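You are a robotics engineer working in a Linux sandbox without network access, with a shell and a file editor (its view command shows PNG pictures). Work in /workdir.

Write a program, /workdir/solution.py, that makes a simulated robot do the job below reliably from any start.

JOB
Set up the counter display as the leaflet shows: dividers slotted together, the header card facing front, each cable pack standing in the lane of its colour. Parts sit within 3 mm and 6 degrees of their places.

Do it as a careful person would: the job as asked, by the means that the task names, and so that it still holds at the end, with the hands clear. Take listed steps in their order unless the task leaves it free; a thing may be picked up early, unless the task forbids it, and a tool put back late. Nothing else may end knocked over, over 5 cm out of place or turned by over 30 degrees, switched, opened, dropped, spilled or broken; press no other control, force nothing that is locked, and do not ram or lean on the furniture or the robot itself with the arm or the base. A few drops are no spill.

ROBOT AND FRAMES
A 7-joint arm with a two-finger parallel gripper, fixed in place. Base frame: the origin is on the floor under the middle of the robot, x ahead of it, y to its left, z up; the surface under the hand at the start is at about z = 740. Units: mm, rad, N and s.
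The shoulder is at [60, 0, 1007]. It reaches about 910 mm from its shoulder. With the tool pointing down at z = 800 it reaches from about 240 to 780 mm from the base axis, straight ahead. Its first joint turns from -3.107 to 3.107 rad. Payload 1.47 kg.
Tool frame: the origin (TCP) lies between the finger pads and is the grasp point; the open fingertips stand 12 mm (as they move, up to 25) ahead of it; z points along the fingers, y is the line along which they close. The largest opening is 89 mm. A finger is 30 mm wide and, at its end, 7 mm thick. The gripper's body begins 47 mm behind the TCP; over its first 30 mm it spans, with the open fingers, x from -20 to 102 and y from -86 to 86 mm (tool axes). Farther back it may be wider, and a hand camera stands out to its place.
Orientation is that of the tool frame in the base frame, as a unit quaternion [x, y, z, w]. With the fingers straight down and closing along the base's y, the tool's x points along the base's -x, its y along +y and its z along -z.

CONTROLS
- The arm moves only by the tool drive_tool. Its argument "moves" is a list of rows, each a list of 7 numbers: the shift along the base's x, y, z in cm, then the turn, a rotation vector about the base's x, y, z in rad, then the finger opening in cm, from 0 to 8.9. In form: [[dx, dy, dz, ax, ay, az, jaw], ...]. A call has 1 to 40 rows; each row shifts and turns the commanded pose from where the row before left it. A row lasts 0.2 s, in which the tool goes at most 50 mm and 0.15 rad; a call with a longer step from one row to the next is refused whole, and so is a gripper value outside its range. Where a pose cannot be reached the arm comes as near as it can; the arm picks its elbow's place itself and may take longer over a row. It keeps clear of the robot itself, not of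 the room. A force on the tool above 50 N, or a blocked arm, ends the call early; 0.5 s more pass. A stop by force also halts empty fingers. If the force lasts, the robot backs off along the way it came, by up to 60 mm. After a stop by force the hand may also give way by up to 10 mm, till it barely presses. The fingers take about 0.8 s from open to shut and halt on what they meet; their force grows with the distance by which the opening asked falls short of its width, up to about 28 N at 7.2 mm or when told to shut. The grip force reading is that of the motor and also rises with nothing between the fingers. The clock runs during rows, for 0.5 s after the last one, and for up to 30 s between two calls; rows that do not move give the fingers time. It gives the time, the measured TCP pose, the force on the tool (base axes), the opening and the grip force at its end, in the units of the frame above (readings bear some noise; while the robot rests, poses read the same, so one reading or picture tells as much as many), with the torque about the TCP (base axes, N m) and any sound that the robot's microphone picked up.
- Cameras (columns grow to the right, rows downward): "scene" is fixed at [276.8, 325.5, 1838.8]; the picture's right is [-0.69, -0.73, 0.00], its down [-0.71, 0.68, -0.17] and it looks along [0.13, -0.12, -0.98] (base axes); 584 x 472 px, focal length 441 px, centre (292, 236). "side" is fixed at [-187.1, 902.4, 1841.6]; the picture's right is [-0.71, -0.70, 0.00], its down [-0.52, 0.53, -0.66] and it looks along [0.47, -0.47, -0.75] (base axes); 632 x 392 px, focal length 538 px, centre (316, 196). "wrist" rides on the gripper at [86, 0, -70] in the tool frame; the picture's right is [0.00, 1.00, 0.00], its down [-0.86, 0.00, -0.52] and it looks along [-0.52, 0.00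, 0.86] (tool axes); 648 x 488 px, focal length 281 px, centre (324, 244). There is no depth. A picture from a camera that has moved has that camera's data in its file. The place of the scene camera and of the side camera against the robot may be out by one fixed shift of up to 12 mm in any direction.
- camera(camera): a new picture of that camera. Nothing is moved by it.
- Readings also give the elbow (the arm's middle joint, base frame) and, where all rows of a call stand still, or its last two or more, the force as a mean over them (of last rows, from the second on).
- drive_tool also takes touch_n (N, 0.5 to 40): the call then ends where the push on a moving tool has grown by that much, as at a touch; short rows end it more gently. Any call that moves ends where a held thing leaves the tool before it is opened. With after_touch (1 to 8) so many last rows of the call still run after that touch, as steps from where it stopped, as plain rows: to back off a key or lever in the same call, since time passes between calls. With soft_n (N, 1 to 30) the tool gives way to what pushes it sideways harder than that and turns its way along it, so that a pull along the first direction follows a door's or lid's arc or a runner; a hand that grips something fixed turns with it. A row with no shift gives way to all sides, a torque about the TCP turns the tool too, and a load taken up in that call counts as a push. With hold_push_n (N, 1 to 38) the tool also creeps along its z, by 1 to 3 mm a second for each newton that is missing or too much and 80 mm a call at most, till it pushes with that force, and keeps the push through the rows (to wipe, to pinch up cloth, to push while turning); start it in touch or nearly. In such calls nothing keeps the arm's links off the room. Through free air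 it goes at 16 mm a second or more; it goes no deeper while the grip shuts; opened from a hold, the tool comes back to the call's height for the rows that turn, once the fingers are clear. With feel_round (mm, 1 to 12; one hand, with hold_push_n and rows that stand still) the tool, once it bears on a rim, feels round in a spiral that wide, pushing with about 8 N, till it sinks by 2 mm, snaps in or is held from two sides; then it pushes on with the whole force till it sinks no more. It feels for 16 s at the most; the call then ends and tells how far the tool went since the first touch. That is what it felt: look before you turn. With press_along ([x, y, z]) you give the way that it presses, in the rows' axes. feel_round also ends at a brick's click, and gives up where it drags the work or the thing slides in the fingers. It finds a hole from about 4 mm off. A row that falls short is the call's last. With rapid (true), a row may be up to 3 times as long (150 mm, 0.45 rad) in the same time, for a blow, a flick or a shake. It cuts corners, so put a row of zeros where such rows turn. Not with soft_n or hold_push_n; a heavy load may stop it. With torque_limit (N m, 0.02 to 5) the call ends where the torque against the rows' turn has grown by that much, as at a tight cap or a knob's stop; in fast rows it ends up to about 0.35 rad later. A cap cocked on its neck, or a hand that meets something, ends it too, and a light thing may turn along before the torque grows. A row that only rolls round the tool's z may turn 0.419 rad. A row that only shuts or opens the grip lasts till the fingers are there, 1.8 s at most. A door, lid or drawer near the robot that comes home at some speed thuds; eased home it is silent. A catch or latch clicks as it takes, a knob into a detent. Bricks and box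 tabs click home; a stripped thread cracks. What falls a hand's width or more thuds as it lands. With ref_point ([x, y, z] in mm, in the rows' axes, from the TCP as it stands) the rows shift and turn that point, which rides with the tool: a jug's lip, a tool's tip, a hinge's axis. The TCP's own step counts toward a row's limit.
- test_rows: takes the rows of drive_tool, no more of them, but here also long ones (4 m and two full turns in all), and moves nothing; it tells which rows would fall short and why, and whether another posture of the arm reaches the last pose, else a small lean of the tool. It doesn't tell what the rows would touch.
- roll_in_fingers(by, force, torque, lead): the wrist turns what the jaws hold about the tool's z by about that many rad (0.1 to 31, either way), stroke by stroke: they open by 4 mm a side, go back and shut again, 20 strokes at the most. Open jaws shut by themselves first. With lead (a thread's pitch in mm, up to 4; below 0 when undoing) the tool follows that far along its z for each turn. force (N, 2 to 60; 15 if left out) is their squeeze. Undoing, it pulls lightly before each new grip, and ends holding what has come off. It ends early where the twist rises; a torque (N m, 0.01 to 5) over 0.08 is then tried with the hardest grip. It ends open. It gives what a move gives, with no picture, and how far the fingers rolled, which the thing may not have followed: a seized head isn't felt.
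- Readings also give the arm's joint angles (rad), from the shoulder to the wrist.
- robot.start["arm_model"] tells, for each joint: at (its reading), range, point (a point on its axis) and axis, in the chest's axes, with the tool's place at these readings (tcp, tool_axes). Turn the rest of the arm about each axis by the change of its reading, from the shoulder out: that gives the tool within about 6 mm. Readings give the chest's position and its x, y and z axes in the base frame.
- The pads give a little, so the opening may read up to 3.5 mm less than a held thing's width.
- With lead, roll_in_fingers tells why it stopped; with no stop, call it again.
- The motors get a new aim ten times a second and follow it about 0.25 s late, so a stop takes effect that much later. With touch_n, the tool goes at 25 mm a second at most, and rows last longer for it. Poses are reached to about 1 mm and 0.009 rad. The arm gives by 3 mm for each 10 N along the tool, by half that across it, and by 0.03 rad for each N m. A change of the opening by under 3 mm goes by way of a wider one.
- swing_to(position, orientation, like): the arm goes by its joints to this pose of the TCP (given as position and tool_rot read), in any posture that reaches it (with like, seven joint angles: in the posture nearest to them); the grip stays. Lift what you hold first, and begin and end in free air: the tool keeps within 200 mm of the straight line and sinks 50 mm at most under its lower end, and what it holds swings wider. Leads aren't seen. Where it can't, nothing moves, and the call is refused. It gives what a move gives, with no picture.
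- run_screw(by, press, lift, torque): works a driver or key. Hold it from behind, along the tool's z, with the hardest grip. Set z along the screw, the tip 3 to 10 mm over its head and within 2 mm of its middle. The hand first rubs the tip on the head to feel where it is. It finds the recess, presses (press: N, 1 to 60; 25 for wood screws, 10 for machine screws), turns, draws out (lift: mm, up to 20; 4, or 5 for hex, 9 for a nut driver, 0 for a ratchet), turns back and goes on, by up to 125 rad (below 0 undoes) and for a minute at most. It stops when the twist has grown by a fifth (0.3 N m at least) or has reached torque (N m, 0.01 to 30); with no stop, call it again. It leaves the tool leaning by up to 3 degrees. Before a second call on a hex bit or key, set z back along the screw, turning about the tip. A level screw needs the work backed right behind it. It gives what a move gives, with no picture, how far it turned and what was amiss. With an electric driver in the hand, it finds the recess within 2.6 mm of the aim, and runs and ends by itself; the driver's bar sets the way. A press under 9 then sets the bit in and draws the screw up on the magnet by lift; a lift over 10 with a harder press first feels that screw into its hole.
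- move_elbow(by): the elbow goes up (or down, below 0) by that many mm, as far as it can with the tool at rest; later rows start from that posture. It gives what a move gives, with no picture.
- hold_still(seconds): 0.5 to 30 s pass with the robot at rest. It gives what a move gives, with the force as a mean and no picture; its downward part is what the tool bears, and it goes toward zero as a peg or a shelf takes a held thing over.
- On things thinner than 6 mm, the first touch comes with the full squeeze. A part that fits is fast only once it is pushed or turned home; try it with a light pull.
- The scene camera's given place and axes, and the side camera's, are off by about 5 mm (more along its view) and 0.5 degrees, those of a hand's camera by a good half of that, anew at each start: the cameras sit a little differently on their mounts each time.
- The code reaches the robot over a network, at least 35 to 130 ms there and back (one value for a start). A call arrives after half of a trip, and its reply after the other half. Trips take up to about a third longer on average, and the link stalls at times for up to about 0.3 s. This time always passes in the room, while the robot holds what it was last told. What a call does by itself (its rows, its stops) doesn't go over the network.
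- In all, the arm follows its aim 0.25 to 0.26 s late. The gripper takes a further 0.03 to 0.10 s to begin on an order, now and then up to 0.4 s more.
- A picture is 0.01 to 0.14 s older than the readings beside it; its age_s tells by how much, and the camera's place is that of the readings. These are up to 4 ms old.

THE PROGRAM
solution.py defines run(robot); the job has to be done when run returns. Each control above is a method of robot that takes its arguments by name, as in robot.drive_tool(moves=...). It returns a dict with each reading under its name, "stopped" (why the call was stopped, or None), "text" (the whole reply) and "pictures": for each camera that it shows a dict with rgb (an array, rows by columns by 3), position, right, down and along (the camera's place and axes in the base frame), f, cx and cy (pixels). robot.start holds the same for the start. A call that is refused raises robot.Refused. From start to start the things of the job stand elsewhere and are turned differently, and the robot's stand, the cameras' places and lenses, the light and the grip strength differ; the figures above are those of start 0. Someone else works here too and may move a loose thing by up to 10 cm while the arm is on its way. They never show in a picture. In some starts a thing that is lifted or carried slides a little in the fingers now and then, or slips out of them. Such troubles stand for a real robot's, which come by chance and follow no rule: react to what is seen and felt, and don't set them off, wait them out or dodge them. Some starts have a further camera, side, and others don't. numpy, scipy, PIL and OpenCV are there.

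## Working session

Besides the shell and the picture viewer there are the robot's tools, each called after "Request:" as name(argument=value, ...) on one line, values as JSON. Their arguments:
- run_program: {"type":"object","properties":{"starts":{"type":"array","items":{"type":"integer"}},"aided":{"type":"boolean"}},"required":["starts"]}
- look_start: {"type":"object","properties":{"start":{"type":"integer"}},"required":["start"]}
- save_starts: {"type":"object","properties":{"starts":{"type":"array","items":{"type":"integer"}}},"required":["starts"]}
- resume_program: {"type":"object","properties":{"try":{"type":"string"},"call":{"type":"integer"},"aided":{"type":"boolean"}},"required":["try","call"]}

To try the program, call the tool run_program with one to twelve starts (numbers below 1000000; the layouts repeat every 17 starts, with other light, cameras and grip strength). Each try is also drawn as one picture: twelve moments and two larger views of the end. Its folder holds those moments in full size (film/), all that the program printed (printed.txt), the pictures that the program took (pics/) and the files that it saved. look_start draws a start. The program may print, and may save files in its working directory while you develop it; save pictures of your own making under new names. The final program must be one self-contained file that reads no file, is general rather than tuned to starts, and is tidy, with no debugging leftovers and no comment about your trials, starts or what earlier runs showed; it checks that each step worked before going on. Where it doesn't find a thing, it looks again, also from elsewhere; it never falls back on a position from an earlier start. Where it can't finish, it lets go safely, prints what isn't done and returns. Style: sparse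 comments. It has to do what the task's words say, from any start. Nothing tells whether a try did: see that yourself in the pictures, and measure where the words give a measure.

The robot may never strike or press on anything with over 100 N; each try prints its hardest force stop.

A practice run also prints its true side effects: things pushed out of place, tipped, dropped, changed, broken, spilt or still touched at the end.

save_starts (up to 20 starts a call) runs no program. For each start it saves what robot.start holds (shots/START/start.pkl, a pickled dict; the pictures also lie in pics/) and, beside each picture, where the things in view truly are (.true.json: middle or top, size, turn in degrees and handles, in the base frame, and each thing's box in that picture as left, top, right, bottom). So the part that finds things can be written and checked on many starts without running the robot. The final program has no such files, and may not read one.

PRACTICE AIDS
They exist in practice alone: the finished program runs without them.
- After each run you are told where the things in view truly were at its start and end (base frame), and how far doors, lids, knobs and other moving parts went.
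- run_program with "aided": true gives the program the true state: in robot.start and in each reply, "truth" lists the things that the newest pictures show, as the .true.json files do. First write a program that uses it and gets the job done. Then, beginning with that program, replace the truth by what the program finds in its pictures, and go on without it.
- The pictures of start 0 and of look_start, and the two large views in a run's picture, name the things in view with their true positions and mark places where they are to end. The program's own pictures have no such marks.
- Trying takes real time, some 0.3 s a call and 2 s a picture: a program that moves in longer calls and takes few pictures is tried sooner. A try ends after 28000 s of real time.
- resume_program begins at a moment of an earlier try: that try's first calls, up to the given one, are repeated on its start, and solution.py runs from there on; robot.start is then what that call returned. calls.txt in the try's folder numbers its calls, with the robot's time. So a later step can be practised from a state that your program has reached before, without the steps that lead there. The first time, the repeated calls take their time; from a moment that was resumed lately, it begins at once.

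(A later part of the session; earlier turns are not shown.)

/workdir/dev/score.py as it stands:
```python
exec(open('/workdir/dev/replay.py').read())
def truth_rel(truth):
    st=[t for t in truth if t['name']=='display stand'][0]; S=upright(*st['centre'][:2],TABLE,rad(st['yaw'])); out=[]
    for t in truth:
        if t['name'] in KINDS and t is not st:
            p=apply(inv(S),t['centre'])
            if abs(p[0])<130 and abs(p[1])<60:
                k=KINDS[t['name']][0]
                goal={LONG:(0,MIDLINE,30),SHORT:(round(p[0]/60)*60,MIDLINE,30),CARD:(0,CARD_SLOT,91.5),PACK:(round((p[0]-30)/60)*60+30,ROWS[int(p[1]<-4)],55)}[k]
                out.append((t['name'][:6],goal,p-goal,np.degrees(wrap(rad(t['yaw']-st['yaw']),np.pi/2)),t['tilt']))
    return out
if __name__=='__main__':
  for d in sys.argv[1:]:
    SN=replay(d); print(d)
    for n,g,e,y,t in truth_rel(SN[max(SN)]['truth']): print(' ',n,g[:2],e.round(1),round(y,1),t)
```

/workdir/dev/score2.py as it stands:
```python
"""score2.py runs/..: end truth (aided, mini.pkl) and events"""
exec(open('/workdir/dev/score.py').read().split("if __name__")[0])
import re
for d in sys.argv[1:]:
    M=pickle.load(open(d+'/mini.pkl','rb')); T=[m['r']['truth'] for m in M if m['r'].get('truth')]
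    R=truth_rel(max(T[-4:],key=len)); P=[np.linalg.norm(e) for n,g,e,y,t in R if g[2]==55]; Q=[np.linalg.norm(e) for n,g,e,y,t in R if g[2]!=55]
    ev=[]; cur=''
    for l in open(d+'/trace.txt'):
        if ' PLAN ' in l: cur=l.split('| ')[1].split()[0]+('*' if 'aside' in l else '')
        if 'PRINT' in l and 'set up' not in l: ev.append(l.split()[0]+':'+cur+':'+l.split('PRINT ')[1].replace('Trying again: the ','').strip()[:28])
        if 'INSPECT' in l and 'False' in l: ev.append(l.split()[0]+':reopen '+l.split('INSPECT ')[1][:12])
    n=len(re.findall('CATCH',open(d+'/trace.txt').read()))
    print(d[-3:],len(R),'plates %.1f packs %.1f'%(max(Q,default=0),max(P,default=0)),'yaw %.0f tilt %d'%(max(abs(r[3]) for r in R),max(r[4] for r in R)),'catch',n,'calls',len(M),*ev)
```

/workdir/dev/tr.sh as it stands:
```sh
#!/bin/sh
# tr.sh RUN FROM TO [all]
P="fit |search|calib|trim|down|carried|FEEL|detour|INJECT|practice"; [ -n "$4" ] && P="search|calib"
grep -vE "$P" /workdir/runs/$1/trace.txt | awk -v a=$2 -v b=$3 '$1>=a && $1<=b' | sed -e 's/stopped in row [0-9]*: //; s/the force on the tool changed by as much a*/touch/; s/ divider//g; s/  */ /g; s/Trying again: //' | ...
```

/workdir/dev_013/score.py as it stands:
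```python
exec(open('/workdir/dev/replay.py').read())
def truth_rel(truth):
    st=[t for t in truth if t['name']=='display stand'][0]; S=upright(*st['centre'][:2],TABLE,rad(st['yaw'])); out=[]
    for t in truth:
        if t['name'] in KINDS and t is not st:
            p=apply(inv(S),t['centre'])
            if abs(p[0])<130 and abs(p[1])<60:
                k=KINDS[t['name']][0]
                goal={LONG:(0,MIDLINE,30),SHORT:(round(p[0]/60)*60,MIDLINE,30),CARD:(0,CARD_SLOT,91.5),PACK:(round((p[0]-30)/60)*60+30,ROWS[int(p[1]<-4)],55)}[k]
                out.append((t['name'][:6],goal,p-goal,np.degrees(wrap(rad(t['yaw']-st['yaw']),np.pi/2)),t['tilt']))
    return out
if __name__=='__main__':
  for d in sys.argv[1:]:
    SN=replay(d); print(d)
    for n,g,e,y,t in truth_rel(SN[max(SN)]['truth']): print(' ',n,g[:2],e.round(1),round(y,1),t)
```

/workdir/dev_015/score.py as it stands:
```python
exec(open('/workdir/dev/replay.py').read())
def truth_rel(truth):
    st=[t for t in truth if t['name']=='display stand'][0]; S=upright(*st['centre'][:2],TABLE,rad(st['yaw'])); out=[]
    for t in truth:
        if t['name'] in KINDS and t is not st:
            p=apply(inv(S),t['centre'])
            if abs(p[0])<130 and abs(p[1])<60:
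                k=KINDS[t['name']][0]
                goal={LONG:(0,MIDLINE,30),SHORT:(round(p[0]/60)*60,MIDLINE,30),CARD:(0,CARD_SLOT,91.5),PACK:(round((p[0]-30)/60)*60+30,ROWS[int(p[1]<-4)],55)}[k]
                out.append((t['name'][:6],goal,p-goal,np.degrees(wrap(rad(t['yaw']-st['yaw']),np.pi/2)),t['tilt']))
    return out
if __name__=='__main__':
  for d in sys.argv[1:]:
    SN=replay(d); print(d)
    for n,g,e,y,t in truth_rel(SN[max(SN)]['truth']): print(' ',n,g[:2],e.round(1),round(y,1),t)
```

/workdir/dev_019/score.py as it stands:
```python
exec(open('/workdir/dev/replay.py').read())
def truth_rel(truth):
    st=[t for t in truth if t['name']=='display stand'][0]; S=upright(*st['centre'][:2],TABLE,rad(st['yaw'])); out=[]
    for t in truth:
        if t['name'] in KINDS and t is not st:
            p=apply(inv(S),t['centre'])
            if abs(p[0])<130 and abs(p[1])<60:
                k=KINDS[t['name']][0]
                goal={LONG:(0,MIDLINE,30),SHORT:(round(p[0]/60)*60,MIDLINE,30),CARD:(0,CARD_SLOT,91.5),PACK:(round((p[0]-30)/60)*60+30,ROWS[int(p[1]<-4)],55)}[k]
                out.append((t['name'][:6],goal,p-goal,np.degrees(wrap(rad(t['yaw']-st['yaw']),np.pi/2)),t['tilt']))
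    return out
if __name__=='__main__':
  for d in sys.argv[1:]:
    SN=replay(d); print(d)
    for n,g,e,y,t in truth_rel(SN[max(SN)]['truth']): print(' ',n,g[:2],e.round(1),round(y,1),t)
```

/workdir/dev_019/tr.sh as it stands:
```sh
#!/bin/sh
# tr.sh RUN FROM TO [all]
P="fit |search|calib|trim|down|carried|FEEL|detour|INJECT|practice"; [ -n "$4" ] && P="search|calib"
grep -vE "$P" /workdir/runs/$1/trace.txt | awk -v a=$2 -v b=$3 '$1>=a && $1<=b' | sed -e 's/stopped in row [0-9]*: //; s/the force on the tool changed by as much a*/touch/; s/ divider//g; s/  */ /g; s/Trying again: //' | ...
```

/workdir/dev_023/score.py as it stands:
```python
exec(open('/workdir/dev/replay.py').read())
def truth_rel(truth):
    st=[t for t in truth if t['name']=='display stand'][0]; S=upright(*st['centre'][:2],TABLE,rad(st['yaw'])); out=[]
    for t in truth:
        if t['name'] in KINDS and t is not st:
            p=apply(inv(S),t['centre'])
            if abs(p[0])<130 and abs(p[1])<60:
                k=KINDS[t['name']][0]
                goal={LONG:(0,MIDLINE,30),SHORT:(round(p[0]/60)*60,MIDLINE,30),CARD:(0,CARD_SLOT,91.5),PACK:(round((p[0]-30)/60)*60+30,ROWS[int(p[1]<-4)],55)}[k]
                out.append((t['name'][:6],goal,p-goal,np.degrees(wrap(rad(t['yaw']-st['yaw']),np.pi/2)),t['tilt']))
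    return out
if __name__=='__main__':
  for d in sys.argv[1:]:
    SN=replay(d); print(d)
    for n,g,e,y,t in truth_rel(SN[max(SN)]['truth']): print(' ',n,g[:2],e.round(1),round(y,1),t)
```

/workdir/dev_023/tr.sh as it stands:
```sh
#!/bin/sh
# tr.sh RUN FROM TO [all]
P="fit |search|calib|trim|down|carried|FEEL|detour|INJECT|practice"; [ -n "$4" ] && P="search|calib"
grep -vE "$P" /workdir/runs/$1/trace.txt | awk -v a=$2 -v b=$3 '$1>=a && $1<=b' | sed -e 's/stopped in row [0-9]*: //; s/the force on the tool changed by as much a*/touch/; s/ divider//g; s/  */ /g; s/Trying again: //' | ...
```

Request:
run_program(starts=[205,206,207,208,209,210,211,212,213,214,215,216], aided=true)

```text
start 205: the program ran to its end; ended at 1519 s after 893 calls; force stops 0; side effects: none; picture: runs/027_start205/film.png
truly, at the start (base frame, mm): display stand middle [416.0, 180.0, 769.0], turned -112.0 degrees; long divider middle [510.0, 480.0, 770.0], turned -90.0 degrees; short divider middle [460.0, 540.0, 770.0], turned -90.0 degrees; short divider middle [460.0, 420.0, 770.0], turned -90.0 degrees; short divider middle [560.0, 480.0, 770.0], turned -90.0 degrees; header card middle [579.0, -100.0, 831.0], turned -90.0 degrees; red cable pack middle [499.0, -78.0, 791.0], turned -85.0 degrees; red cable pack middle [345.0, -192.0, 791.0], turned -87.0 degrees; yellow cable pack middle [384.0, -16.0, 791.0], turned -63.0 degrees; yellow cable pack middle [397.0, -254.0, 791.0], turned -93.0 degrees; blue cable pack middle [290.0, -105.0, 791.0], turned -98.0 degrees; blue cable pack middle [481.0, -2.0, 791.0], turned -75.0 degrees; orange cable pack middle [505.0, -146.0, 791.0], turned -130.0 degrees; orange cable pack middle [292.0, -34.0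, 791.0], turned -96.0 degrees
truly, at the end (base frame, mm): display stand middle [424.0, 181.0, 769.0], turned -111.0 degrees; long divider middle [420.0, 183.0, 770.0], turned -111.0 degrees; short divider middle [398.0, 126.0, 770.0], turned 159.0 degrees; short divider middle [420.0, 183.0, 770.0], turned 159.0 degrees; short divider middle [442.0, 238.0, 770.0], turned 159.0 degrees; header card middle [463.0, 166.0, 831.0], turned -111.0 degrees; red cable pack middle [473.0, 258.0, 795.0], turned -111.0 degrees; red cable pack middle [433.0, 274.0, 795.0], turned 69.0 degrees; yellow cable pack middle [410.0, 218.0, 795.0], turned -111.0 degrees; yellow cable pack middle [451.0, 202.0, 795.0], turned -111.0 degrees; blue cable pack middle [389.0, 163.0, 795.0], turned 69.0 degrees; blue cable pack middle [430.0, 148.0, 795.0], turned -111.0 degrees; orange cable pack middle [408.0, 90.0, 795.0], turned -111.0 degrees; orange cable pack middle [368.0, 106.0, 795.0], turned 69.0 degrees
Trying again: the part slipped out.
Trying again: the stand is not where it was.
Trying again: the part slipped out.
Trying again: the part slipped out.
Trying again: the part slipped out.
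The display is set up.

start 206: the program ran to its end; ended at 811 s after 504 calls; force stops 0; side effects: none; picture: runs/027_start206/film.png
truly, at the start (base frame, mm): display stand middle [444.0, 258.0, 769.0], turned -97.0 degrees; long divider middle [510.0, 530.0, 770.0], turned -90.0 degrees; short divider middle [460.0, 590.0, 770.0], turned -90.0 degrees; short divider middle [460.0, 470.0, 770.0], turned -90.0 degrees; short divider middle [560.0, 530.0, 770.0], turned -90.0 degrees; header card middle [579.0, -50.0, 831.0], turned -90.0 degrees; red cable pack middle [447.0, -12.0, 791.0], turned -97.0 degrees; red cable pack middle [364.0, -17.0, 791.0], turned -44.0 degrees; yellow cable pack middle [406.0, 59.0, 791.0], turned -79.0 degrees; yellow cable pack middle [467.0, -122.0, 791.0], turned -75.0 degrees; blue cable pack middle [307.0, -187.0, 791.0], turned -51.0 degrees; blue cable pack middle [483.0, 87.0, 791.0], turned -86.0 degrees; orange cable pack middle [505.0, -30.0, 791.0], turned -89.0 degrees; orange cable pack middle [294.0, -32.0, 791.0], turned -72.0 degrees
truly, at the end (base frame, mm): display stand middle [447.0, 257.0, 769.0], turned -96.0 degrees; long divider middle [443.0, 257.0, 770.0], turned -97.0 degrees; short divider middle [437.0, 198.0, 770.0], turned 173.0 degrees; short divider middle [443.0, 257.0, 770.0], turned 174.0 degrees; short divider middle [450.0, 318.0, 770.0], turned 173.0 degrees; header card middle [491.0, 252.0, 831.0], turned -96.0 degrees; red cable pack middle [431.0, 351.0, 795.0], turned 84.0 degrees; red cable pack middle [476.0, 344.0, 795.0], turned 83.0 degrees; yellow cable pack middle [425.0, 289.0, 795.0], turned 84.0 degrees; yellow cable pack middle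 [468.0, 285.0, 795.0], turned -97.0 degrees; blue cable pack middle [462.0, 226.0, 795.0], turned -96.0 degrees; blue cable pack middle [419.0, 231.0, 795.0], turned 83.0 degrees; orange cable pack middle [455.0, 165.0, 795.0], turned 83.0 degrees; orange cable pack middle [411.0, 172.0, 795.0], turned 83.0 degrees
The display is set up.

start 207: the program ran to its end; ended at 1816 s after 1027 calls; force stops 0; side effects: none; picture: runs/027_start207/film.png
truly, at the start (base frame, mm): display stand middle [220.0, 467.0, 769.0], turned -47.0 degrees; long divider middle [57.0, 735.0, 770.0], turned -45.0 degrees; short divider middle [-21.0, 742.0, 770.0], turned -45.0 degrees; short divider middle [64.0, 658.0, 770.0], turned -45.0 degrees; short divider middle [92.0, 771.0, 770.0], turned -45.0 degrees; header card middle [515.0, 374.0, 831.0], turned -45.0 degrees; red cable pack middle [389.0, 274.0, 791.0], turned -42.0 degrees; red cable pack middle [317.0, 184.0, 791.0], turned -54.0 degrees; yellow cable pack middle [224.0, 290.0, 791.0], turned -50.0 degrees; yellow cable pack middle [458.0, 121.0, 791.0], turned -47.0 degrees; blue cable pack middle [399.0, 67.0, 791.0], turned -27.0 degrees; blue cable pack middle [396.0, 401.0, 791.0], turned -56.0 degrees; orange cable pack middle [467.0, 255.0, 791.0], turned -58.0 degrees; orange cable pack middle [343.0, 235.0, 791.0], turned -56.0 degrees
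truly, at the end (base frame, mm): display stand middle [222.0, 470.0, 769.0], turned -47.0 degrees; long divider middle [220.0, 467.0, 770.0], turned -47.0 degrees; short divider middle [220.0, 467.0, 770.0], turned -137.0 degrees; short divider middle [261.0, 423.0, 770.0], turned -137.0 degrees; short divider middle [178.0, 511.0, 770.0], turned -137.0 degrees; header card middle [255.0, 500.0, 831.0], turned -47.0 degrees; red cable pack middle [142.0, 518.0, 795.0], turned 132.0 degrees; red cable pack middle [175.0, 548.0, 795.0], turned 131.0 degrees; yellow cable pack middle [183.0, 474.0, 795.0], turned 133.0 degrees; yellow cable pack middle [215.0, 503.0, 795.0], turned -47.0 degrees; blue cable pack middle [255.0, 459.0, 795.0], turned -47.0 degrees; blue cable pack middle [224.0, 430.0, 795.0], turned 133.0 degrees; orange cable pack middle [297.0, 416.0, 795.0], turned 133.0 degrees; orange cable pack middle [265.0, 386.0, 795.0], turned 133.0 degrees
Trying again: the part slipped out.
Trying again: the part slipped out.
Trying again: the hand met something near the short divider.
Trying again: the hand met something near the short divider.
Trying again: the short divider was not gripped.
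Trying again: the short divider was not gripped.
The display is set up.

start 208: the program ran to its end; ended at 787 s after 472 calls; force stops 0; side effects: none; picture: runs/027_start208/film.png
truly, at the start (base frame, mm): display stand middle [308.0, 522.0, 769.0], turned -151.0 degrees; long divider middle [127.0, 735.0, 770.0], turned -45.0 degrees; short divider middle [50.0, 742.0, 770.0], turned -45.0 degrees; short divider middle [134.0, 658.0, 770.0], turned -45.0 degrees; short divider middle [163.0, 771.0, 770.0], turned -45.0 degrees; header card middle [586.0, 374.0, 831.0], turned -45.0 degrees; red cable pack middle [425.0, 342.0, 791.0], turned 52.0 degrees; red cable pack middle [431.0, 168.0, 791.0], turned -47.0 degrees; yellow cable pack middle [369.0, 294.0, 791.0], turned -4.0 degrees; yellow cable pack middle [581.0, 162.0, 791.0], turned -12.0 degrees; blue cable pack middle [489.0, 80.0, 791.0], turned 103.0 degrees; blue cable pack middle [454.0, 432.0, 791.0], turned 170.0 degrees; orange cable pack middle [550.0, 287.0, 791.0], turned -57.0 degrees; orange cable pack middle [301.0, 231.0, 791.0], turned -41.0 degrees
truly, at the end (base frame, mm): display stand middle [309.0, 522.0, 769.0], turned -151.0 degrees; long divider middle [308.0, 525.0, 770.0], turned -151.0 degrees; short divider middle [307.0, 525.0, 770.0], turned -61.0 degrees; short divider middle [360.0, 554.0, 770.0], turned -61.0 degrees; short divider middle [255.0, 497.0, 770.0], turned -61.0 degrees; header card middle [330.0, 483.0, 831.0], turned -151.0 degrees; red cable pack middle [397.0, 549.0, 795.0], turned 28.0 degrees; red cable pack middle [376.0, 588.0, 795.0], turned 29.0 degrees; yellow cable pack middle [323.0, 559.0, 795.0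], turned -152.0 degrees; yellow cable pack middle [343.0, 521.0, 795.0], turned -152.0 degrees; blue cable pack middle [270.0, 531.0, 795.0], turned -151.0 degrees; blue cable pack middle [292.0, 492.0, 795.0], turned 29.0 degrees; orange cable pack middle [240.0, 464.0, 795.0], turned 29.0 degrees; orange cable pack middle [218.0, 502.0, 795.0], turned 28.0 degrees; leaflet middle [490.0, 823.0, 873.0], turned -54.0 degrees
The display is set up.

start 209: the program ran to its end; ended at 817 s after 516 calls; force stops 0; side effects: none; picture: runs/027_start209/film.png
truly, at the start (base frame, mm): display stand middle [343.0, 486.0, 769.0], turned 58.0 degrees; long divider middle [127.0, 735.0, 770.0], turned -45.0 degrees; short divider middle [50.0, 742.0, 770.0], turned -45.0 degrees; short divider middle [134.0, 658.0, 770.0], turned -45.0 degrees; short divider middle [163.0, 771.0, 770.0], turned -45.0 degrees; header card middle [586.0, 374.0, 831.0], turned -45.0 degrees; red cable pack middle [471.0, 298.0, 791.0], turned -25.0 degrees; red cable pack middle [389.0, 196.0, 791.0], turned -29.0 degrees; yellow cable pack middle [370.0, 310.0, 791.0], turned -71.0 degrees; yellow cable pack middle [611.0, 204.0, 791.0], turned -61.0 degrees; blue cable pack middle [548.0, 142.0, 791.0], turned 153.0 degrees; blue cable pack middle [431.0, 401.0, 791.0], turned -66.0 degrees; orange cable pack middle [561.0, 286.0, 791.0], turned -19.0 degrees; orange cable pack middle [262.0, 281.0, 791.0], turned -46.0 degrees
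truly, at the end (base frame, mm): display stand middle [342.0, 488.0, 769.0], turned 59.0 degrees; long divider middle [345.0, 486.0, 770.0], turned -121.0 degrees; short divider middle [346.0, 486.0, 770.0], turned -32.0 degrees; short divider middle [314.0, 435.0, 770.0], turned -31.0 degrees; short divider middle [377.0, 537.0, 770.0], turned -31.0 degrees; header card middle [304.0, 511.0, 831.0], turned 59.0 degrees; red cable pack middle [318.0, 397.0, 795.0], turned 59.0 degrees; red cable pack middle [280.0, 421.0, 795.0], turned 59.0 degrees; yellow cable pack middle [312.0, 472.0, 795.0], turned 58.0 degrees; yellow cable pack middle [349.0, 447.0, 795.0], turned -120.0 degrees; blue cable pack middle [342.0, 522.0, 795.0], turned -121.0 degrees; blue cable pack middle [380.0, 500.0, 795.0], turned 58.0 degrees; orange cable pack middle [374.0, 574.0, 795.0], turned 59.0 degrees; orange cable pack middle [411.0, 551.0, 795.0], turned 59.0 degrees
The display is set up.

start 210: the program ran to its end; ended at 896 s after 539 calls; force stops 0; side effects: none; picture: runs/027_start210/film.png
truly, at the start (base frame, mm): display stand middle [314.0, 501.0, 769.0], turned -27.0 degrees; long divider middle [163.0, 771.0, 770.0], turned -45.0 degrees; short divider middle [85.0, 778.0, 770.0], turned -45.0 degrees; short divider middle [170.0, 693.0, 770.0], turned -45.0 degrees; short divider middle [198.0, 806.0, 770.0], turned -45.0 degrees; header card middle [622.0, 409.0, 831.0], turned -45.0 degrees; red cable pack middle [431.0, 346.0, 791.0], turned -55.0 degrees; red cable pack middle [510.0, 278.0, 791.0], turned -29.0 degrees; yellow cable pack middle [293.0, 339.0, 791.0], turned -39.0 degrees; yellow cable pack middle [583.0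, 239.0, 791.0], turned -38.0 degrees; blue cable pack middle [575.0, 148.0, 791.0], turned -133.0 degrees; blue cable pack middle [525.0, 415.0, 791.0], turned -72.0 degrees; orange cable pack middle [595.0, 308.0, 791.0], turned -40.0 degrees; orange cable pack middle [422.0, 251.0, 791.0], turned -26.0 degrees
truly, at the end (base frame, mm): display stand middle [314.0, 502.0, 769.0], turned -28.0 degrees; long divider middle [312.0, 499.0, 770.0], turned -28.0 degrees; short divider middle [366.0, 471.0, 770.0], turned -117.0 degrees; short divider middle [312.0, 498.0, 770.0], turned -118.0 degrees; short divider middle [260.0, 527.0, 770.0], turned -118.0 degrees; header card middle [336.0, 542.0, 831.0], turned -28.0 degrees; red cable pack middle [222.0, 522.0, 795.0], turned 152.0 degrees; red cable pack middle [243.0, 560.0, 795.0], turned -28.0 degrees; yellow cable pack middle [298.0, 533.0, 795.0], turned -28.0 degrees; yellow cable pack middle [278.0, 493.0, 795.0], turned -28.0 degrees; blue cable pack middle [329.0, 466.0, 795.0], turned -28.0 degrees; blue cable pack middle [349.0, 504.0, 795.0], turned -28.0 degrees; orange cable pack middle [383.0, 436.0, 795.0], turned -27.0 degrees; orange cable pack middle [402.0, 477.0, 795.0], turned -27.0 degrees
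The display is set up.

start 211: the program ran to its end; ended at 841 s after 512 calls; force stops 0; side effects: none; picture: runs/027_start211/film.png
truly, at the start (base frame, mm): display stand middle [452.0, 158.0, 769.0], turned -65.0 degrees; long divider middle [510.0, 430.0, 770.0], turned -90.0 degrees; short divider middle [460.0, 490.0, 770.0], turned -90.0 degrees; short divider middle [460.0, 370.0, 770.0], turned -90.0 degrees; short divider middle [560.0, 430.0, 770.0], turned -90.0 degrees; header card middle [579.0, -150.0, 831.0], turned -90.0 degrees; red cable pack middle [520.0, -164.0, 791.0], turned -105.0 degrees; red cable pack middle [318.0, -162.0, 791.0], turned -97.0 degrees; yellow cable pack middle [379.0, -75.0, 791.0], turned -11.0 degrees; yellow cable pack middle [530.0, -304.0, 791.0], turned -76.0 degrees; blue cable pack middle [304.0, -289.0, 791.0], turned 36.0 degrees; blue cable pack middle [516.0, -67.0, 791.0], turned -80.0 degrees; orange cable pack middle [430.0, -197.0, 791.0], turned -39.0 degrees; orange cable pack middle [289.0, -80.0, 791.0], turned -85.0 degrees
truly, at the end (base frame, mm): display stand middle [451.0, 160.0, 769.0], turned -64.0 degrees; long divider middle [447.0, 159.0, 770.0], turned 116.0 degrees; short divider middle [447.0, 158.0, 770.0], turned -154.0 degrees; short divider middle [421.0, 213.0, 770.0], turned -154.0 degrees; short divider middle [474.0, 105.0, 770.0], turned -154.0 degrees; header card middle [491.0, 180.0, 831.0], turned -64.0 degrees; red cable pack middle [427.0, 249.0, 795.0], turned 116.0 degrees; red cable pack middle [387.0, 229.0, 795.0], turned 117.0 degrees; yellow cable pack middle [452.0, 195.0, 795.0], turned 117.0 degrees; yellow cable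 pack middle [414.0, 175.0, 795.0], turned -64.0 degrees; blue cable pack middle [442.0, 122.0, 795.0], turned 116.0 degrees; blue cable pack middle [481.0, 141.0, 795.0], turned -64.0 degrees; orange cable pack middle [508.0, 89.0, 795.0], turned -64.0 degrees; orange cable pack middle [468.0, 67.0, 795.0], turned 117.0 degrees; leaflet middle [799.0, 280.0, 873.0], turned -76.0 degrees
The display is set up.

start 212: the program ran to its end; ended at 798 s after 484 calls; force stops 0; side effects: none; picture: runs/027_start212/film.png
truly, at the start (base frame, mm): display stand middle [412.0, 135.0, 769.0], turned 168.0 degrees; long divider middle [510.0, 430.0, 770.0], turned -90.0 degrees; short divider middle [460.0, 490.0, 770.0], turned -90.0 degrees; short divider middle [460.0, 370.0, 770.0], turned -90.0 degrees; short divider middle [560.0, 430.0, 770.0], turned -90.0 degrees; header card middle [579.0, -150.0, 831.0], turned -90.0 degrees; red cable pack middle [394.0, -106.0, 791.0], turned -63.0 degrees; red cable pack middle [334.0, -184.0, 791.0], turned -118.0 degrees; yellow cable pack middle [325.0, 14.0, 791.0], turned -71.0 degrees; yellow cable pack middle [452.0, -226.0, 791.0], turned -58.0 degrees; blue cable pack middle [396.0, -311.0, 791.0], turned 76.0 degrees; blue cable pack middle [432.0, -30.0, 791.0], turned -128.0 degrees; orange cable pack middle [506.0, -104.0, 791.0], turned -85.0 degrees; orange cable pack middle [298.0, -52.0, 791.0], turned 171.0 degrees
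truly, at the end (base frame, mm): display stand middle [413.0, 134.0, 769.0], turned 168.0 degrees; long divider middle [414.0, 139.0, 770.0], turned 168.0 degrees; short divider middle [473.0, 126.0, 770.0], turned -102.0 degrees; short divider middle [414.0, 138.0, 770.0], turned -102.0 degrees; short divider middle [355.0, 150.0, 770.0], turned -102.0 degrees; header card middle [404.0, 91.0, 831.0], turned 168.0 degrees; red cable pack middle [499.0, 99.0, 795.0], turned 168.0 degrees; red cable pack middle [508.0, 142.0, 795.0], turned -11.0 degrees; yellow cable pack middle [449.0, 155.0, 795.0], turned -11.0 degrees; yellow cable pack middle [439.0, 110.0, 795.0], turned 168.0 degrees; blue cable pack middle [390.0, 165.0, 795.0], turned -12.0 degrees; blue cable pack middle [380.0, 123.0, 795.0], turned 168.0 degrees; orange cable pack middle [321.0, 135.0, 795.0], turned 169.0 degrees; orange cable pack middle [331.0, 179.0, 795.0], turned -12.0 degrees; leaflet middle [766.0, 279.0, 873.0], turned -92.0 degrees
The display is set up.

start 213: the program ran to its end; ended at 843 s after 487 calls; force stops 0; side effects: none; picture: runs/027_start213/film.png
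truly, at the start (base frame, mm): display stand middle [503.0, 93.0, 769.0], turned -46.0 degrees; long divider middle [510.0, 380.0, 770.0], turned -90.0 degrees; short divider middle [460.0, 440.0, 770.0], turned -90.0 degrees; short divider middle [460.0, 320.0, 770.0], turned -90.0 degrees; short divider middle [560.0, 380.0, 770.0], turned -90.0 degrees; header card middle [579.0, -200.0, 831.0], turned -90.0 degrees; red cable pack middle [485.0, -165.0, 791.0], turned 7.0 degrees; red cable pack middle [380.0, -159.0, 791.0], turned -80.0 degrees; yellow cable pack middle [418.0, -79.0, 791.0], turned -57.0 degrees; yellow cable pack middle [526.0, -345.0, 791.0], turned -77.0 degrees; blue cable pack middle [283.0, -230.0, 791.0], turned 100.0 degrees; blue cable pack middle [519.0, -79.0, 791.0], turned 125.0 degrees; orange cable pack middle [515.0, -262.0, 791.0], turned -91.0 degrees; orange cable pack middle [304.0, -107.0, 791.0], turned -70.0 degrees
truly, at the end (base frame, mm): display stand middle [507.0, 95.0, 769.0], turned -46.0 degrees; long divider middle [504.0, 92.0, 770.0], turned 134.0 degrees; short divider middle [463.0, 136.0, 770.0], turned -136.0 degrees; short divider middle [504.0, 92.0, 770.0], turned -136.0 degrees; short divider middle [545.0, 49.0, 770.0], turned -137.0 degrees; header card middle [538.0, 126.0, 831.0], turned -46.0 degrees; red cable pack middle [456.0, 172.0, 795.0], turned 133.0 degrees; red cable pack middle [425.0, 142.0, 795.0], turned -46.0 degrees; yellow cable pack middle [467.0, 99.0, 795.0], turned -46.0 degrees; yellow cable pack middle [499.0, 129.0, 795.0], turned -47.0 degrees; blue cable pack middle [541.0, 84.0, 795.0], turned 134.0 degrees; blue cable pack middle [509.0, 55.0, 795.0], turned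 134.0 degrees; orange cable pack middle [583.0, 42.0, 795.0], turned -46.0 degrees; orange cable pack middle [549.0, 11.0, 795.0], turned 134.0 degrees; leaflet middle [810.0, 217.0, 873.0], turned -71.0 degrees
Trying again: the part slipped out.
The display is set up.

start 214: the program ran to its end; ended at 781 s after 463 calls; force stops 0; side effects: none; picture: runs/027_start214/film.png
truly, at the start (base frame, mm): display stand middle [310.0, 370.0, 769.0], turned -145.0 degrees; long divider middle [127.0, 665.0, 770.0], turned -45.0 degrees; short divider middle [50.0, 672.0, 770.0], turned -45.0 degrees; short divider middle [134.0, 587.0, 770.0], turned -45.0 degrees; short divider middle [163.0, 700.0, 770.0], turned -45.0 degrees; header card middle [586.0, 303.0, 831.0], turned -45.0 degrees; red cable pack middle [500.0, 279.0, 791.0], turned -43.0 degrees; red cable pack middle [420.0, 73.0, 791.0], turned -73.0 degrees; yellow cable pack middle [355.0, 227.0, 791.0], turned -74.0 degrees; yellow cable pack middle [575.0, 111.0, 791.0], turned -54.0 degrees; blue cable pack middle [542.0, 31.0, 791.0], turned -139.0 degrees; blue cable pack middle [410.0, 284.0, 791.0], turned -28.0 degrees; orange cable pack middle [550.0, 196.0, 791.0], turned -96.0 degrees; orange cable pack middle [437.0, 191.0, 791.0], turned -38.0 degrees; leaflet middle [411.0, 706.0, 873.0], turned -57.0 degrees
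truly, at the end (base frame, mm): display stand middle [311.0, 369.0, 769.0], turned -145.0 degrees; long divider middle [309.0, 373.0, 770.0], turned -145.0 degrees; short divider middle [358.0, 407.0, 770.0], turned -55.0 degrees; short divider middle [308.0, 373.0, 770.0], turned -55.0 degrees; short divider middle [259.0, 338.0, 770.0], turned -54.0 degrees; header card middle [336.0, 333.0, 831.0], turned -145.0 degrees; red cable pack middle [395.0, 407.0, 795.0], turned -145.0 degrees; red cable pack middle [369.0, 443.0, 795.0], turned 35.0 degrees; yellow cable pack middle [320.0, 408.0, 795.0], turned -146.0 degrees; yellow cable pack middle [346.0, 372.0, 795.0], turned -144.0 degrees; blue cable pack middle [296.0, 337.0, 795.0], turned -146.0 degrees; blue cable pack middle [273.0, 374.0, 795.0], turned -144.0 degrees; orange cable pack middle [247.0, 303.0, 795.0], turned -145.0 degrees; orange cable pack middle [222.0, 339.0, 795.0], turned -145.0 degrees; leaflet middle [411.0, 706.0, 873.0], turned -57.0 degrees
The display is set up.

start 215: the program ran to its end; ended at 912 s after 520 calls; force stops 0; side effects: none; picture: runs/027_start215/film.png
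truly, at the start (base frame, mm): display stand middle [542.0, 288.0, 769.0], turned -118.0 degrees; long divider middle [610.0, 580.0, 770.0], turned -90.0 degrees; short divider middle [560.0, 640.0, 770.0], turned -90.0 degrees; short divider middle [560.0, 520.0, 770.0], turned -90.0 degrees; short divider middle [660.0, 580.0, 770.0], turned -90.0 degrees; header card middle [679.0, 0.0, 831.0], turned -90.0 degrees; red cable pack middle [554.0, 36.0, 791.0], turned -101.0 degrees; red cable pack middle [483.0, -54.0, 791.0], turned -83.0 degrees; yellow cable pack middle [472.0, 103.0, 791.0], turned -77.0 degrees; yellow cable pack middle [554.0, -109.0, 791.0], turned -96.0 degrees; blue cable pack middle [456.0, -122.0, 791.0], turned -73.0 degrees; blue cable pack middle [558.0, 98.0, 791.0], turned 6.0 degrees; orange cable pack middle [620.0, 38.0, 791.0], turned -85.0 degrees; orange cable pack middle [497.0, 21.0, 791.0], turned -76.0 degrees
truly, at the end (base frame, mm): display stand middle [544.0, 288.0, 769.0], turned -118.0 degrees; long divider middle [540.0, 290.0, 770.0], turned -118.0 degrees; short divider middle [540.0, 290.0, 770.0], turned 152.0 degrees; short divider middle [512.0, 237.0, 770.0], turned 152.0 degrees; short divider middle [569.0, 342.0, 770.0], turned 152.0 degrees; header card middle [582.0, 267.0, 831.0], turned -118.0 degrees; red cable pack middle [563.0, 380.0, 795.0], turned 62.0 degrees; red cable pack middle [602.0, 359.0, 795.0], turned -119.0 degrees; yellow cable pack middle [534.0, 329.0, 795.0], turned 66.0 degrees; yellow cable pack middle [573.0, 306.0, 795.0], turned 62.0 degrees; blue cable pack middle [506.0, 273.0, 795.0], turned -119.0 degrees; blue cable pack middle [545.0, 254.0, 795.0], turned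 -115.0 degrees; orange cable pack middle [518.0, 199.0, 795.0], turned 62.0 degrees; orange cable pack middle [478.0, 220.0, 795.0], turned 61.0 degrees; leaflet middle [923.0, 373.0, 873.0], turned -90.0 degrees
The display is set up.

start 216: the program ran to its end; ended at 834 s after 503 calls; force stops 0; side effects: none; picture: runs/027_start216/film.png
truly, at the start (base frame, mm): display stand middle [219.0, 534.0, 769.0], turned -143.0 degrees; long divider middle [127.0, 735.0, 770.0], turned -45.0 degrees; short divider middle [49.0, 742.0, 770.0], turned -45.0 degrees; short divider middle [134.0, 658.0, 770.0], turned -45.0 degrees; short divider middle [163.0, 771.0, 770.0], turned -45.0 degrees; header card middle [586.0, 374.0, 831.0], turned -45.0 degrees; red cable pack middle [330.0, 272.0, 791.0], turned -24.0 degrees; red cable pack middle [432.0, 275.0, 791.0], turned -40.0 degrees; yellow cable pack middle [353.0, 424.0, 791.0], turned -23.0 degrees; yellow cable pack middle [546.0, 118.0, 791.0], turned -47.0 degrees; blue cable pack middle [455.0, 119.0, 791.0], turned -31.0 degrees; blue cable pack middle [417.0, 357.0, 791.0], turned -28.0 degrees; orange cable pack middle [539.0, 254.0, 791.0], turned -18.0 degrees; orange cable pack middle [365.0, 194.0, 791.0], turned -50.0 degrees
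truly, at the end (base frame, mm): display stand middle [220.0, 535.0, 769.0], turned -143.0 degrees; long divider middle [218.0, 538.0, 770.0], turned -143.0 degrees; short divider middle [218.0, 538.0, 770.0], turned -53.0 degrees; short divider middle [170.0, 501.0, 770.0], turned -53.0 degrees; short divider middle [266.0, 574.0, 770.0], turned -53.0 degrees; header card middle [247.0, 498.0, 831.0], turned -143.0 degrees; red cable pack middle [302.0, 574.0, 795.0], turned -143.0 degrees; red cable pack middle [277.0, 610.0, 795.0], turned 38.0 degrees; yellow cable pack middle [229.0, 573.0, 795.0], turned 37.0 degrees; yellow cable pack middle [255.0, 539.0, 795.0], turned -143.0 degrees; blue cable pack middle [207.0, 504.0, 795.0], turned -141.0 degrees; blue cable pack middle [181.0, 539.0, 795.0], turned -142.0 degrees; orange cable pack middle [158.0, 468.0, 795.0], turned -141.0 degrees; orange cable pack middle [133.0, 501.0, 795.0], turned 37.0 degrees; leaflet middle [425.0, 791.0, 873.0], turned -32.0 degrees
The display is set up.
```

```bash
cd /workdir && python dev/score2.py runs/027_*
```

```text
205 13 plates 2.6 packs 1.5 yaw 0 tilt 1 catch 2 calls 893 229:header:part slipped out. 311:reopen header card  323:header:stand is not where it was. 456:yellow:part slipped out. 552:red:part slipped out. 622:blue:part slipped out. 689:reopen red pack, ba 862:reopen yellow pack,
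206 13 plates 1.2 packs 1.9 yaw 1 tilt 0 catch 1 calls 504
207 13 plates 1.1 packs 1.5 yaw 2 tilt 0 catch 2 calls 1027 142:short:part slipped out. 188:short:part slipped out. 327:short:hand met something near the  406:short:hand met something near the  485:short*:short divider was not grippe 578:short*:short divider was not grippe
208 13 plates 1.1 packs 1.7 yaw 1 tilt 0 catch 0 calls 472
209 13 plates 0.8 packs 1.9 yaw 1 tilt 1 catch 0 calls 516 378:reopen red pack, ba
210 13 plates 1.6 packs 2.7 yaw 1 tilt 1 catch 0 calls 539
211 13 plates 0.9 packs 2.4 yaw 1 tilt 0 catch 2 calls 512
212 13 plates 1.1 packs 2.2 yaw 1 tilt 0 catch 0 calls 484
213 13 plates 1.0 packs 2.2 yaw 1 tilt 0 catch 1 calls 487 148:short:part slipped out.
214 13 plates 1.0 packs 1.7 yaw 1 tilt 0 catch 0 calls 463
215 13 plates 1.2 packs 2.6 yaw 4 tilt 0 catch 0 calls 520 363:reopen red pack, ba 363:reopen orange pack, 395:reopen red pack, ba
216 13 plates 1.7 packs 1.8 yaw 2 tilt 1 catch 0 calls 503 473:reopen red pack, fr
```

```bash
cd /workdir && dev/tr.sh 027_start207 125 760; echo; dev/tr.sh 027_start205 210 400
```

```text
128 seated [ 0.6 0.3 22.2 -0.1 0. 0. ] w 2.70
131 PLAN short at 0 mm | short [-21. 743. 770.] tilts 20 20 w 3 to [218. 465. 770.] [ 0. -0. 1.]
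138 held 2.90 [ 0.2 -0.1 -1.5 -0.2 -0.1 0.1]
142 stop: the held thing left the tool; the commanded pose is now the [1.1 0.9 0.6] [ 84.7 685.6 883.1]
142 PRINT the part slipped out.
144 seated [ 50.5 252.4 81.2 -3.6 3.4 61.9] w 0.00
162 LOCATE short 4 1.01 [ 80.7 713.8 766.6] up [ -0. -100. -0.] TRUE [ 0.3 -0.8 0.4] 90
178 LOCATE short 4 1.01 [ 80.9 713.3 766.9] up [ -0. -100. -0.] TRUE [ 0.1 -0.3 0.1] 90
178 REVIEW short [ 80.9 713.3 766.9] up [ -0. -100. -0.] TRUE [ 0.1 -0.3 0.1] 90
178 PLAN short at -60 mm | short [ 91. 771. 770.] tilts 25 25 w 3 to [177. 509. 770.] [ 0. -0. 1.]
186 held 2.60 [ 0.4 -0. 0.1 -0.2 0.1 0.1]
188 stop: the held thing left the tool; the commande [-0.6 -0.5 -1. ] [ 94.2 767.6 841.5]
188 PRINT the part slipped out.
190 seated [114.9 250.5 43.5 -0.1 -0.4 92.3] w 0.10
208 LOCATE short 4 0.88 [ 90.8 771.3 770.3] up [ 0. 0. 100.] TRUE [ 0.2 -0.3 -0.3] 0
224 LOCATE short 4 0.88 [ 90.6 771.8 769.5] up [ 0. 0. 100.] TRUE [ 0.4 -0.8 0.5] 0
224 REVIEW short [ 80.7 713.5 767.8] up [ -0. -100. -0.] TRUE [ 0.3 -0.5 -0.8] 90
224 PLAN short at -60 mm | short [ 91. 772. 769.] tilts 50 50 w 3 to [177. 509. 770.] [ 0. -0. 1.]
232 held 2.70 [ 0.5 -0.3 0. 0.3 -0. -0.1]
260 seated [ 0. 0.1 28.9 0.3 -0. -0.1] w 2.90
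263 PLAN aside stand | short [ 81. 713. 768.] tilts 0 90 w 52 to [255. 498. 785.] [ 1. 0. -0.]
271 stop: touch [0.7 0.3 1. ] [ 93.4 686. 787.3]
272 held 52.10 [ 0.2 0.3 -0.2 -0.1 -0.1 -0.2]
302 stop: touch [-0.5 -0.8 1.5] [238.8 483.6 815.1]
302 seated [ 1.1 0.1 0.4 0.1 0.2 -0.2] w 52.10
320 REVIEW short [253.6 498. 785.7] up [100. -2. -0.] TRUE [ 1.4 -0. -0.7] 90
320 PLAN short at 0 mm | short [254. 498. 786.] tilts 25 65 w 3 to [219. 465. 770.] [-0. 0. 1.]
325 stop: touch [-0.2 0.3 -0.1] [234.2 518.4 800.1]
327 PRINT the hand met something near the short.
343 REVIEW short [254. 498.3 785.9] up [100. -2. -0.] TRUE [ 1. 0.7 -0.9] 90
343 PLAN aside stand | short [254. 498. 786.] tilts 89 90 w 52 to [255. 499. 785.] [ 1. 0. -0.]
351 held 52.00 [-0. -1.2 3.1 0.4 0. -0.3]
381 stop: touch [ 0.3 0.7 -1.9] [240. 484.9 819.9]
381 seated [ 5. -0.7 -0. -0.1 -0.1 0.2] w 52.00
399 REVIEW short [254.6 498.5 785.8] up [100. -2. -0.] TRUE [ 1.4 0.5 -0.8] 90
399 PLAN short at 0 mm | short [255. 499. 786.] tilts 25 65 w 3 to [219. 467. 770.] [-0. 0. 1.]
404 stop: touch [-0.4 0.1 0.6] [236.4 520. 801.7]
406 PRINT the hand met something near the short.
422 REVIEW short [255.7 498.2 785.4] up [100. -1. -0.] TRUE [ 0.3 -0.2 -0.4] 90
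422 PLAN aside stand | short [256. 498. 785.] tilts 89 90 w 52 to [255. 499. 785.] [ 1. 0. -0.]
430 held 52.00 [-0.3 -0.3 4. 0.1 -0.1 -0.3]
458 stop: touch [ 0.5 -0.8 0.7] [242.3 488.3 814.5]
458 seated [ 1.3 0.4 0.7 -0. 0. 0.3] w 52.00
476 REVIEW short [253.8 500.3 785.7] up [100. -1. -0.] TRUE [ 1.2 -0.3 -0.7] 90
476 PLAN aside rack | short [254. 500. 786.] tilts 30 60 w 3 to [135. 729. 770.] [0. 0. 1.]
485 PRINT the short was not gripped.
501 REVIEW short [252.5 497.5 785.8] up [100. -1. -0.] TRUE [-0.5 0.5 -0.8] 90
501 PLAN aside stand | short [252. 497. 786.] tilts 90 90 w 52 to [254. 498. 785.] [ 1. 0. -0.]
510 held 52.10 [ 0.5 -0.5 3.7 0.1 -0. 0.2]
529 CATCH [20.1 0.7 0.8 0.4 0.2 -0.1] [-2. -1.6 8.7] [ -2. -10. -6.]
552 stop: touch [-0.3 -0.3 0. ] [240.4 484.4 825.7]
552 seated [10.2 0.3 -0.7 0.2 -0.2 0. ] w 52.10
570 REVIEW short [252.7 499.1 785.9] up [100. -1. -0.] TRUE [ 0.3 -0.1 -0.9] 90
570 PLAN aside rack | short [253. 499. 786.] tilts 45 45 w 3 to [135. 729. 770.] [0. 0. 1.]
578 PRINT the short was not gripped.
594 REVIEW short [252.6 498.8 785.5] up [100. -1. -0.] TRUE [ 0.4 0.2 -0.5] 90
594 PLAN aside stand | short [253. 499. 786.] tilts 89 90 w 52 to [254. 499. 785.] [ 1. 0. -0.]
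602 held 51.80 [ 0.5 0.1 4.2 0.1 -0. -0.1]
631 stop: touch [ 0.1 -0.4 0.2] [239.7 487.5 815.4]
631 seated [ 1.2 -0. 1.5 -0. 0. -0.2] w 51.80
649 REVIEW short [252.2 499.6 785.7] up [100. -2. -0.] TRUE [ 0.8 0.4 -0.7] 90
649 PLAN aside rack | short [252. 500. 786.] tilts 15 75 w 3 to [135. 729. 770.] [0. 0. 1.]
654 held 2.70 [ 0.3 0.4 -0.7 -0. -0.1 -0. ]
679 stop: touch [0.3 0.4 0.1] [167.9 695.2 786.9]
679 seated [-0. -0.1 1.7 -0.1 0. -0.1] w 3.60
697 PLAN short at 0 mm | short [135. 729. 770.] tilts 20 20 w 3 to [219. 466. 770.] [-0. 0. 1.]
707 held 2.60 [ 0.3 -0.1 -0.3 -0.1 0.4 0.1]
736 seated [ 0.6 0.2 24.4 -0.1 -0. 0.2] w 2.60
746 INSPECT long True [ 0.2 0.1 -0. 0. 0. 0. ]
746 INSPECT short at 0 mm True [ 0. 0.3 0. 0. 0. -0.2]
746 INSPECT short at -60 mm True [-0.5 0.6 -0. 0. 0. 0.2]
746 INSPECT short at 60 mm True [ 0.3 -0.1 -0. 0. 0. 0.3]
746 PLAN header card | header card [516. 374. 832.] tilts 10 10 w 3 to [254. 499. 831.] [0. 0. 1.]
754 held 2.60 [ 0.2 -0.3 1. 0.1 -0.2 0.2]

219 INSPECT long True [ 1.2 0.6 -0. -0. -0. 0.1]
219 INSPECT short at 0 mm True [-0.1 0.5 -0. 0. -0. 0.6]
219 INSPECT short at -60 mm True [0.4 0.9 0. 0. 0. 0.3]
219 INSPECT short at 60 mm True [ 0.7 0.3 -0. 0. -0. 0.2]
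219 PLAN header card | header card [ 580. -100. 832.] tilts 10 10 w 3 to [461. 162. 831.] [0. 0. 1.]
227 held 3.30 [-0.1 -0.5 -0.2 0. -0.1 0. ]
229 stop: the held thing left the tool; the commande [-0.9 -0.2 2.2] [ 578.7 -100.3 1020.6]
229 PRINT the part slipped out.
231 seated [198.2 208.7 105.3 0.7 0.1 22.3] w 0.10
249 LOCATE header card 4 0.64 [578.9 -93.6 828.6] up [ 0. 1. 100.] TRUE [0.1 0.6 2.4] 1
265 LOCATE header card 4 0.70 [578.6 -93.1 827.4] up [ -0. 0. 100.] TRUE [0.4 0.1 3.6] 1
265 PLAN header card | header card [579. -93. 827.] tilts 10 10 w 3 to [461. 162. 831.] [0. 0. 1.]
273 held 2.80 [ 0. 0.1 -0.3 -0. 0.2 0.1]
301 CATCH [-0. 0.3 1.7 -0.1 -0.3 -0. ] [0.4 1.3 2.7] [-15. 13. -7.]
301 seated [-0. 0.4 33.7 -0.1 -0.3 -0. ] w 3.20
311 INSPECT header card False [-4. -0.1 14.5 -0.1 -3.4 0.6]
311 PLAN header card | header card [463. 167. 845.] tilts 7 10 w 3 to [462. 163. 831.] [0. 0. 1.]
319 held 3.30 [-0. 0.5 -0.3 0.2 -0.1 -0.1]
323 PRINT the stand is not where it was.
344 CATCH [ 0.5 1.3 11.8 0.4 0.1 -0.4] [ 0.1 -0.7 0.1] [-3. 1. 1.]
367 stop: touch [ 0.2 -0.3 0.5] [465.5 170.2 945.3]
367 seated [ 1.4 1.2 32.9 0. -3.7 0.3] w 2.60
385 LOCATE header card 4 0.63 [465. 170.7 848.7] up [18. 1. 98.] TRUE [0. 0.3 2.3] 11
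```

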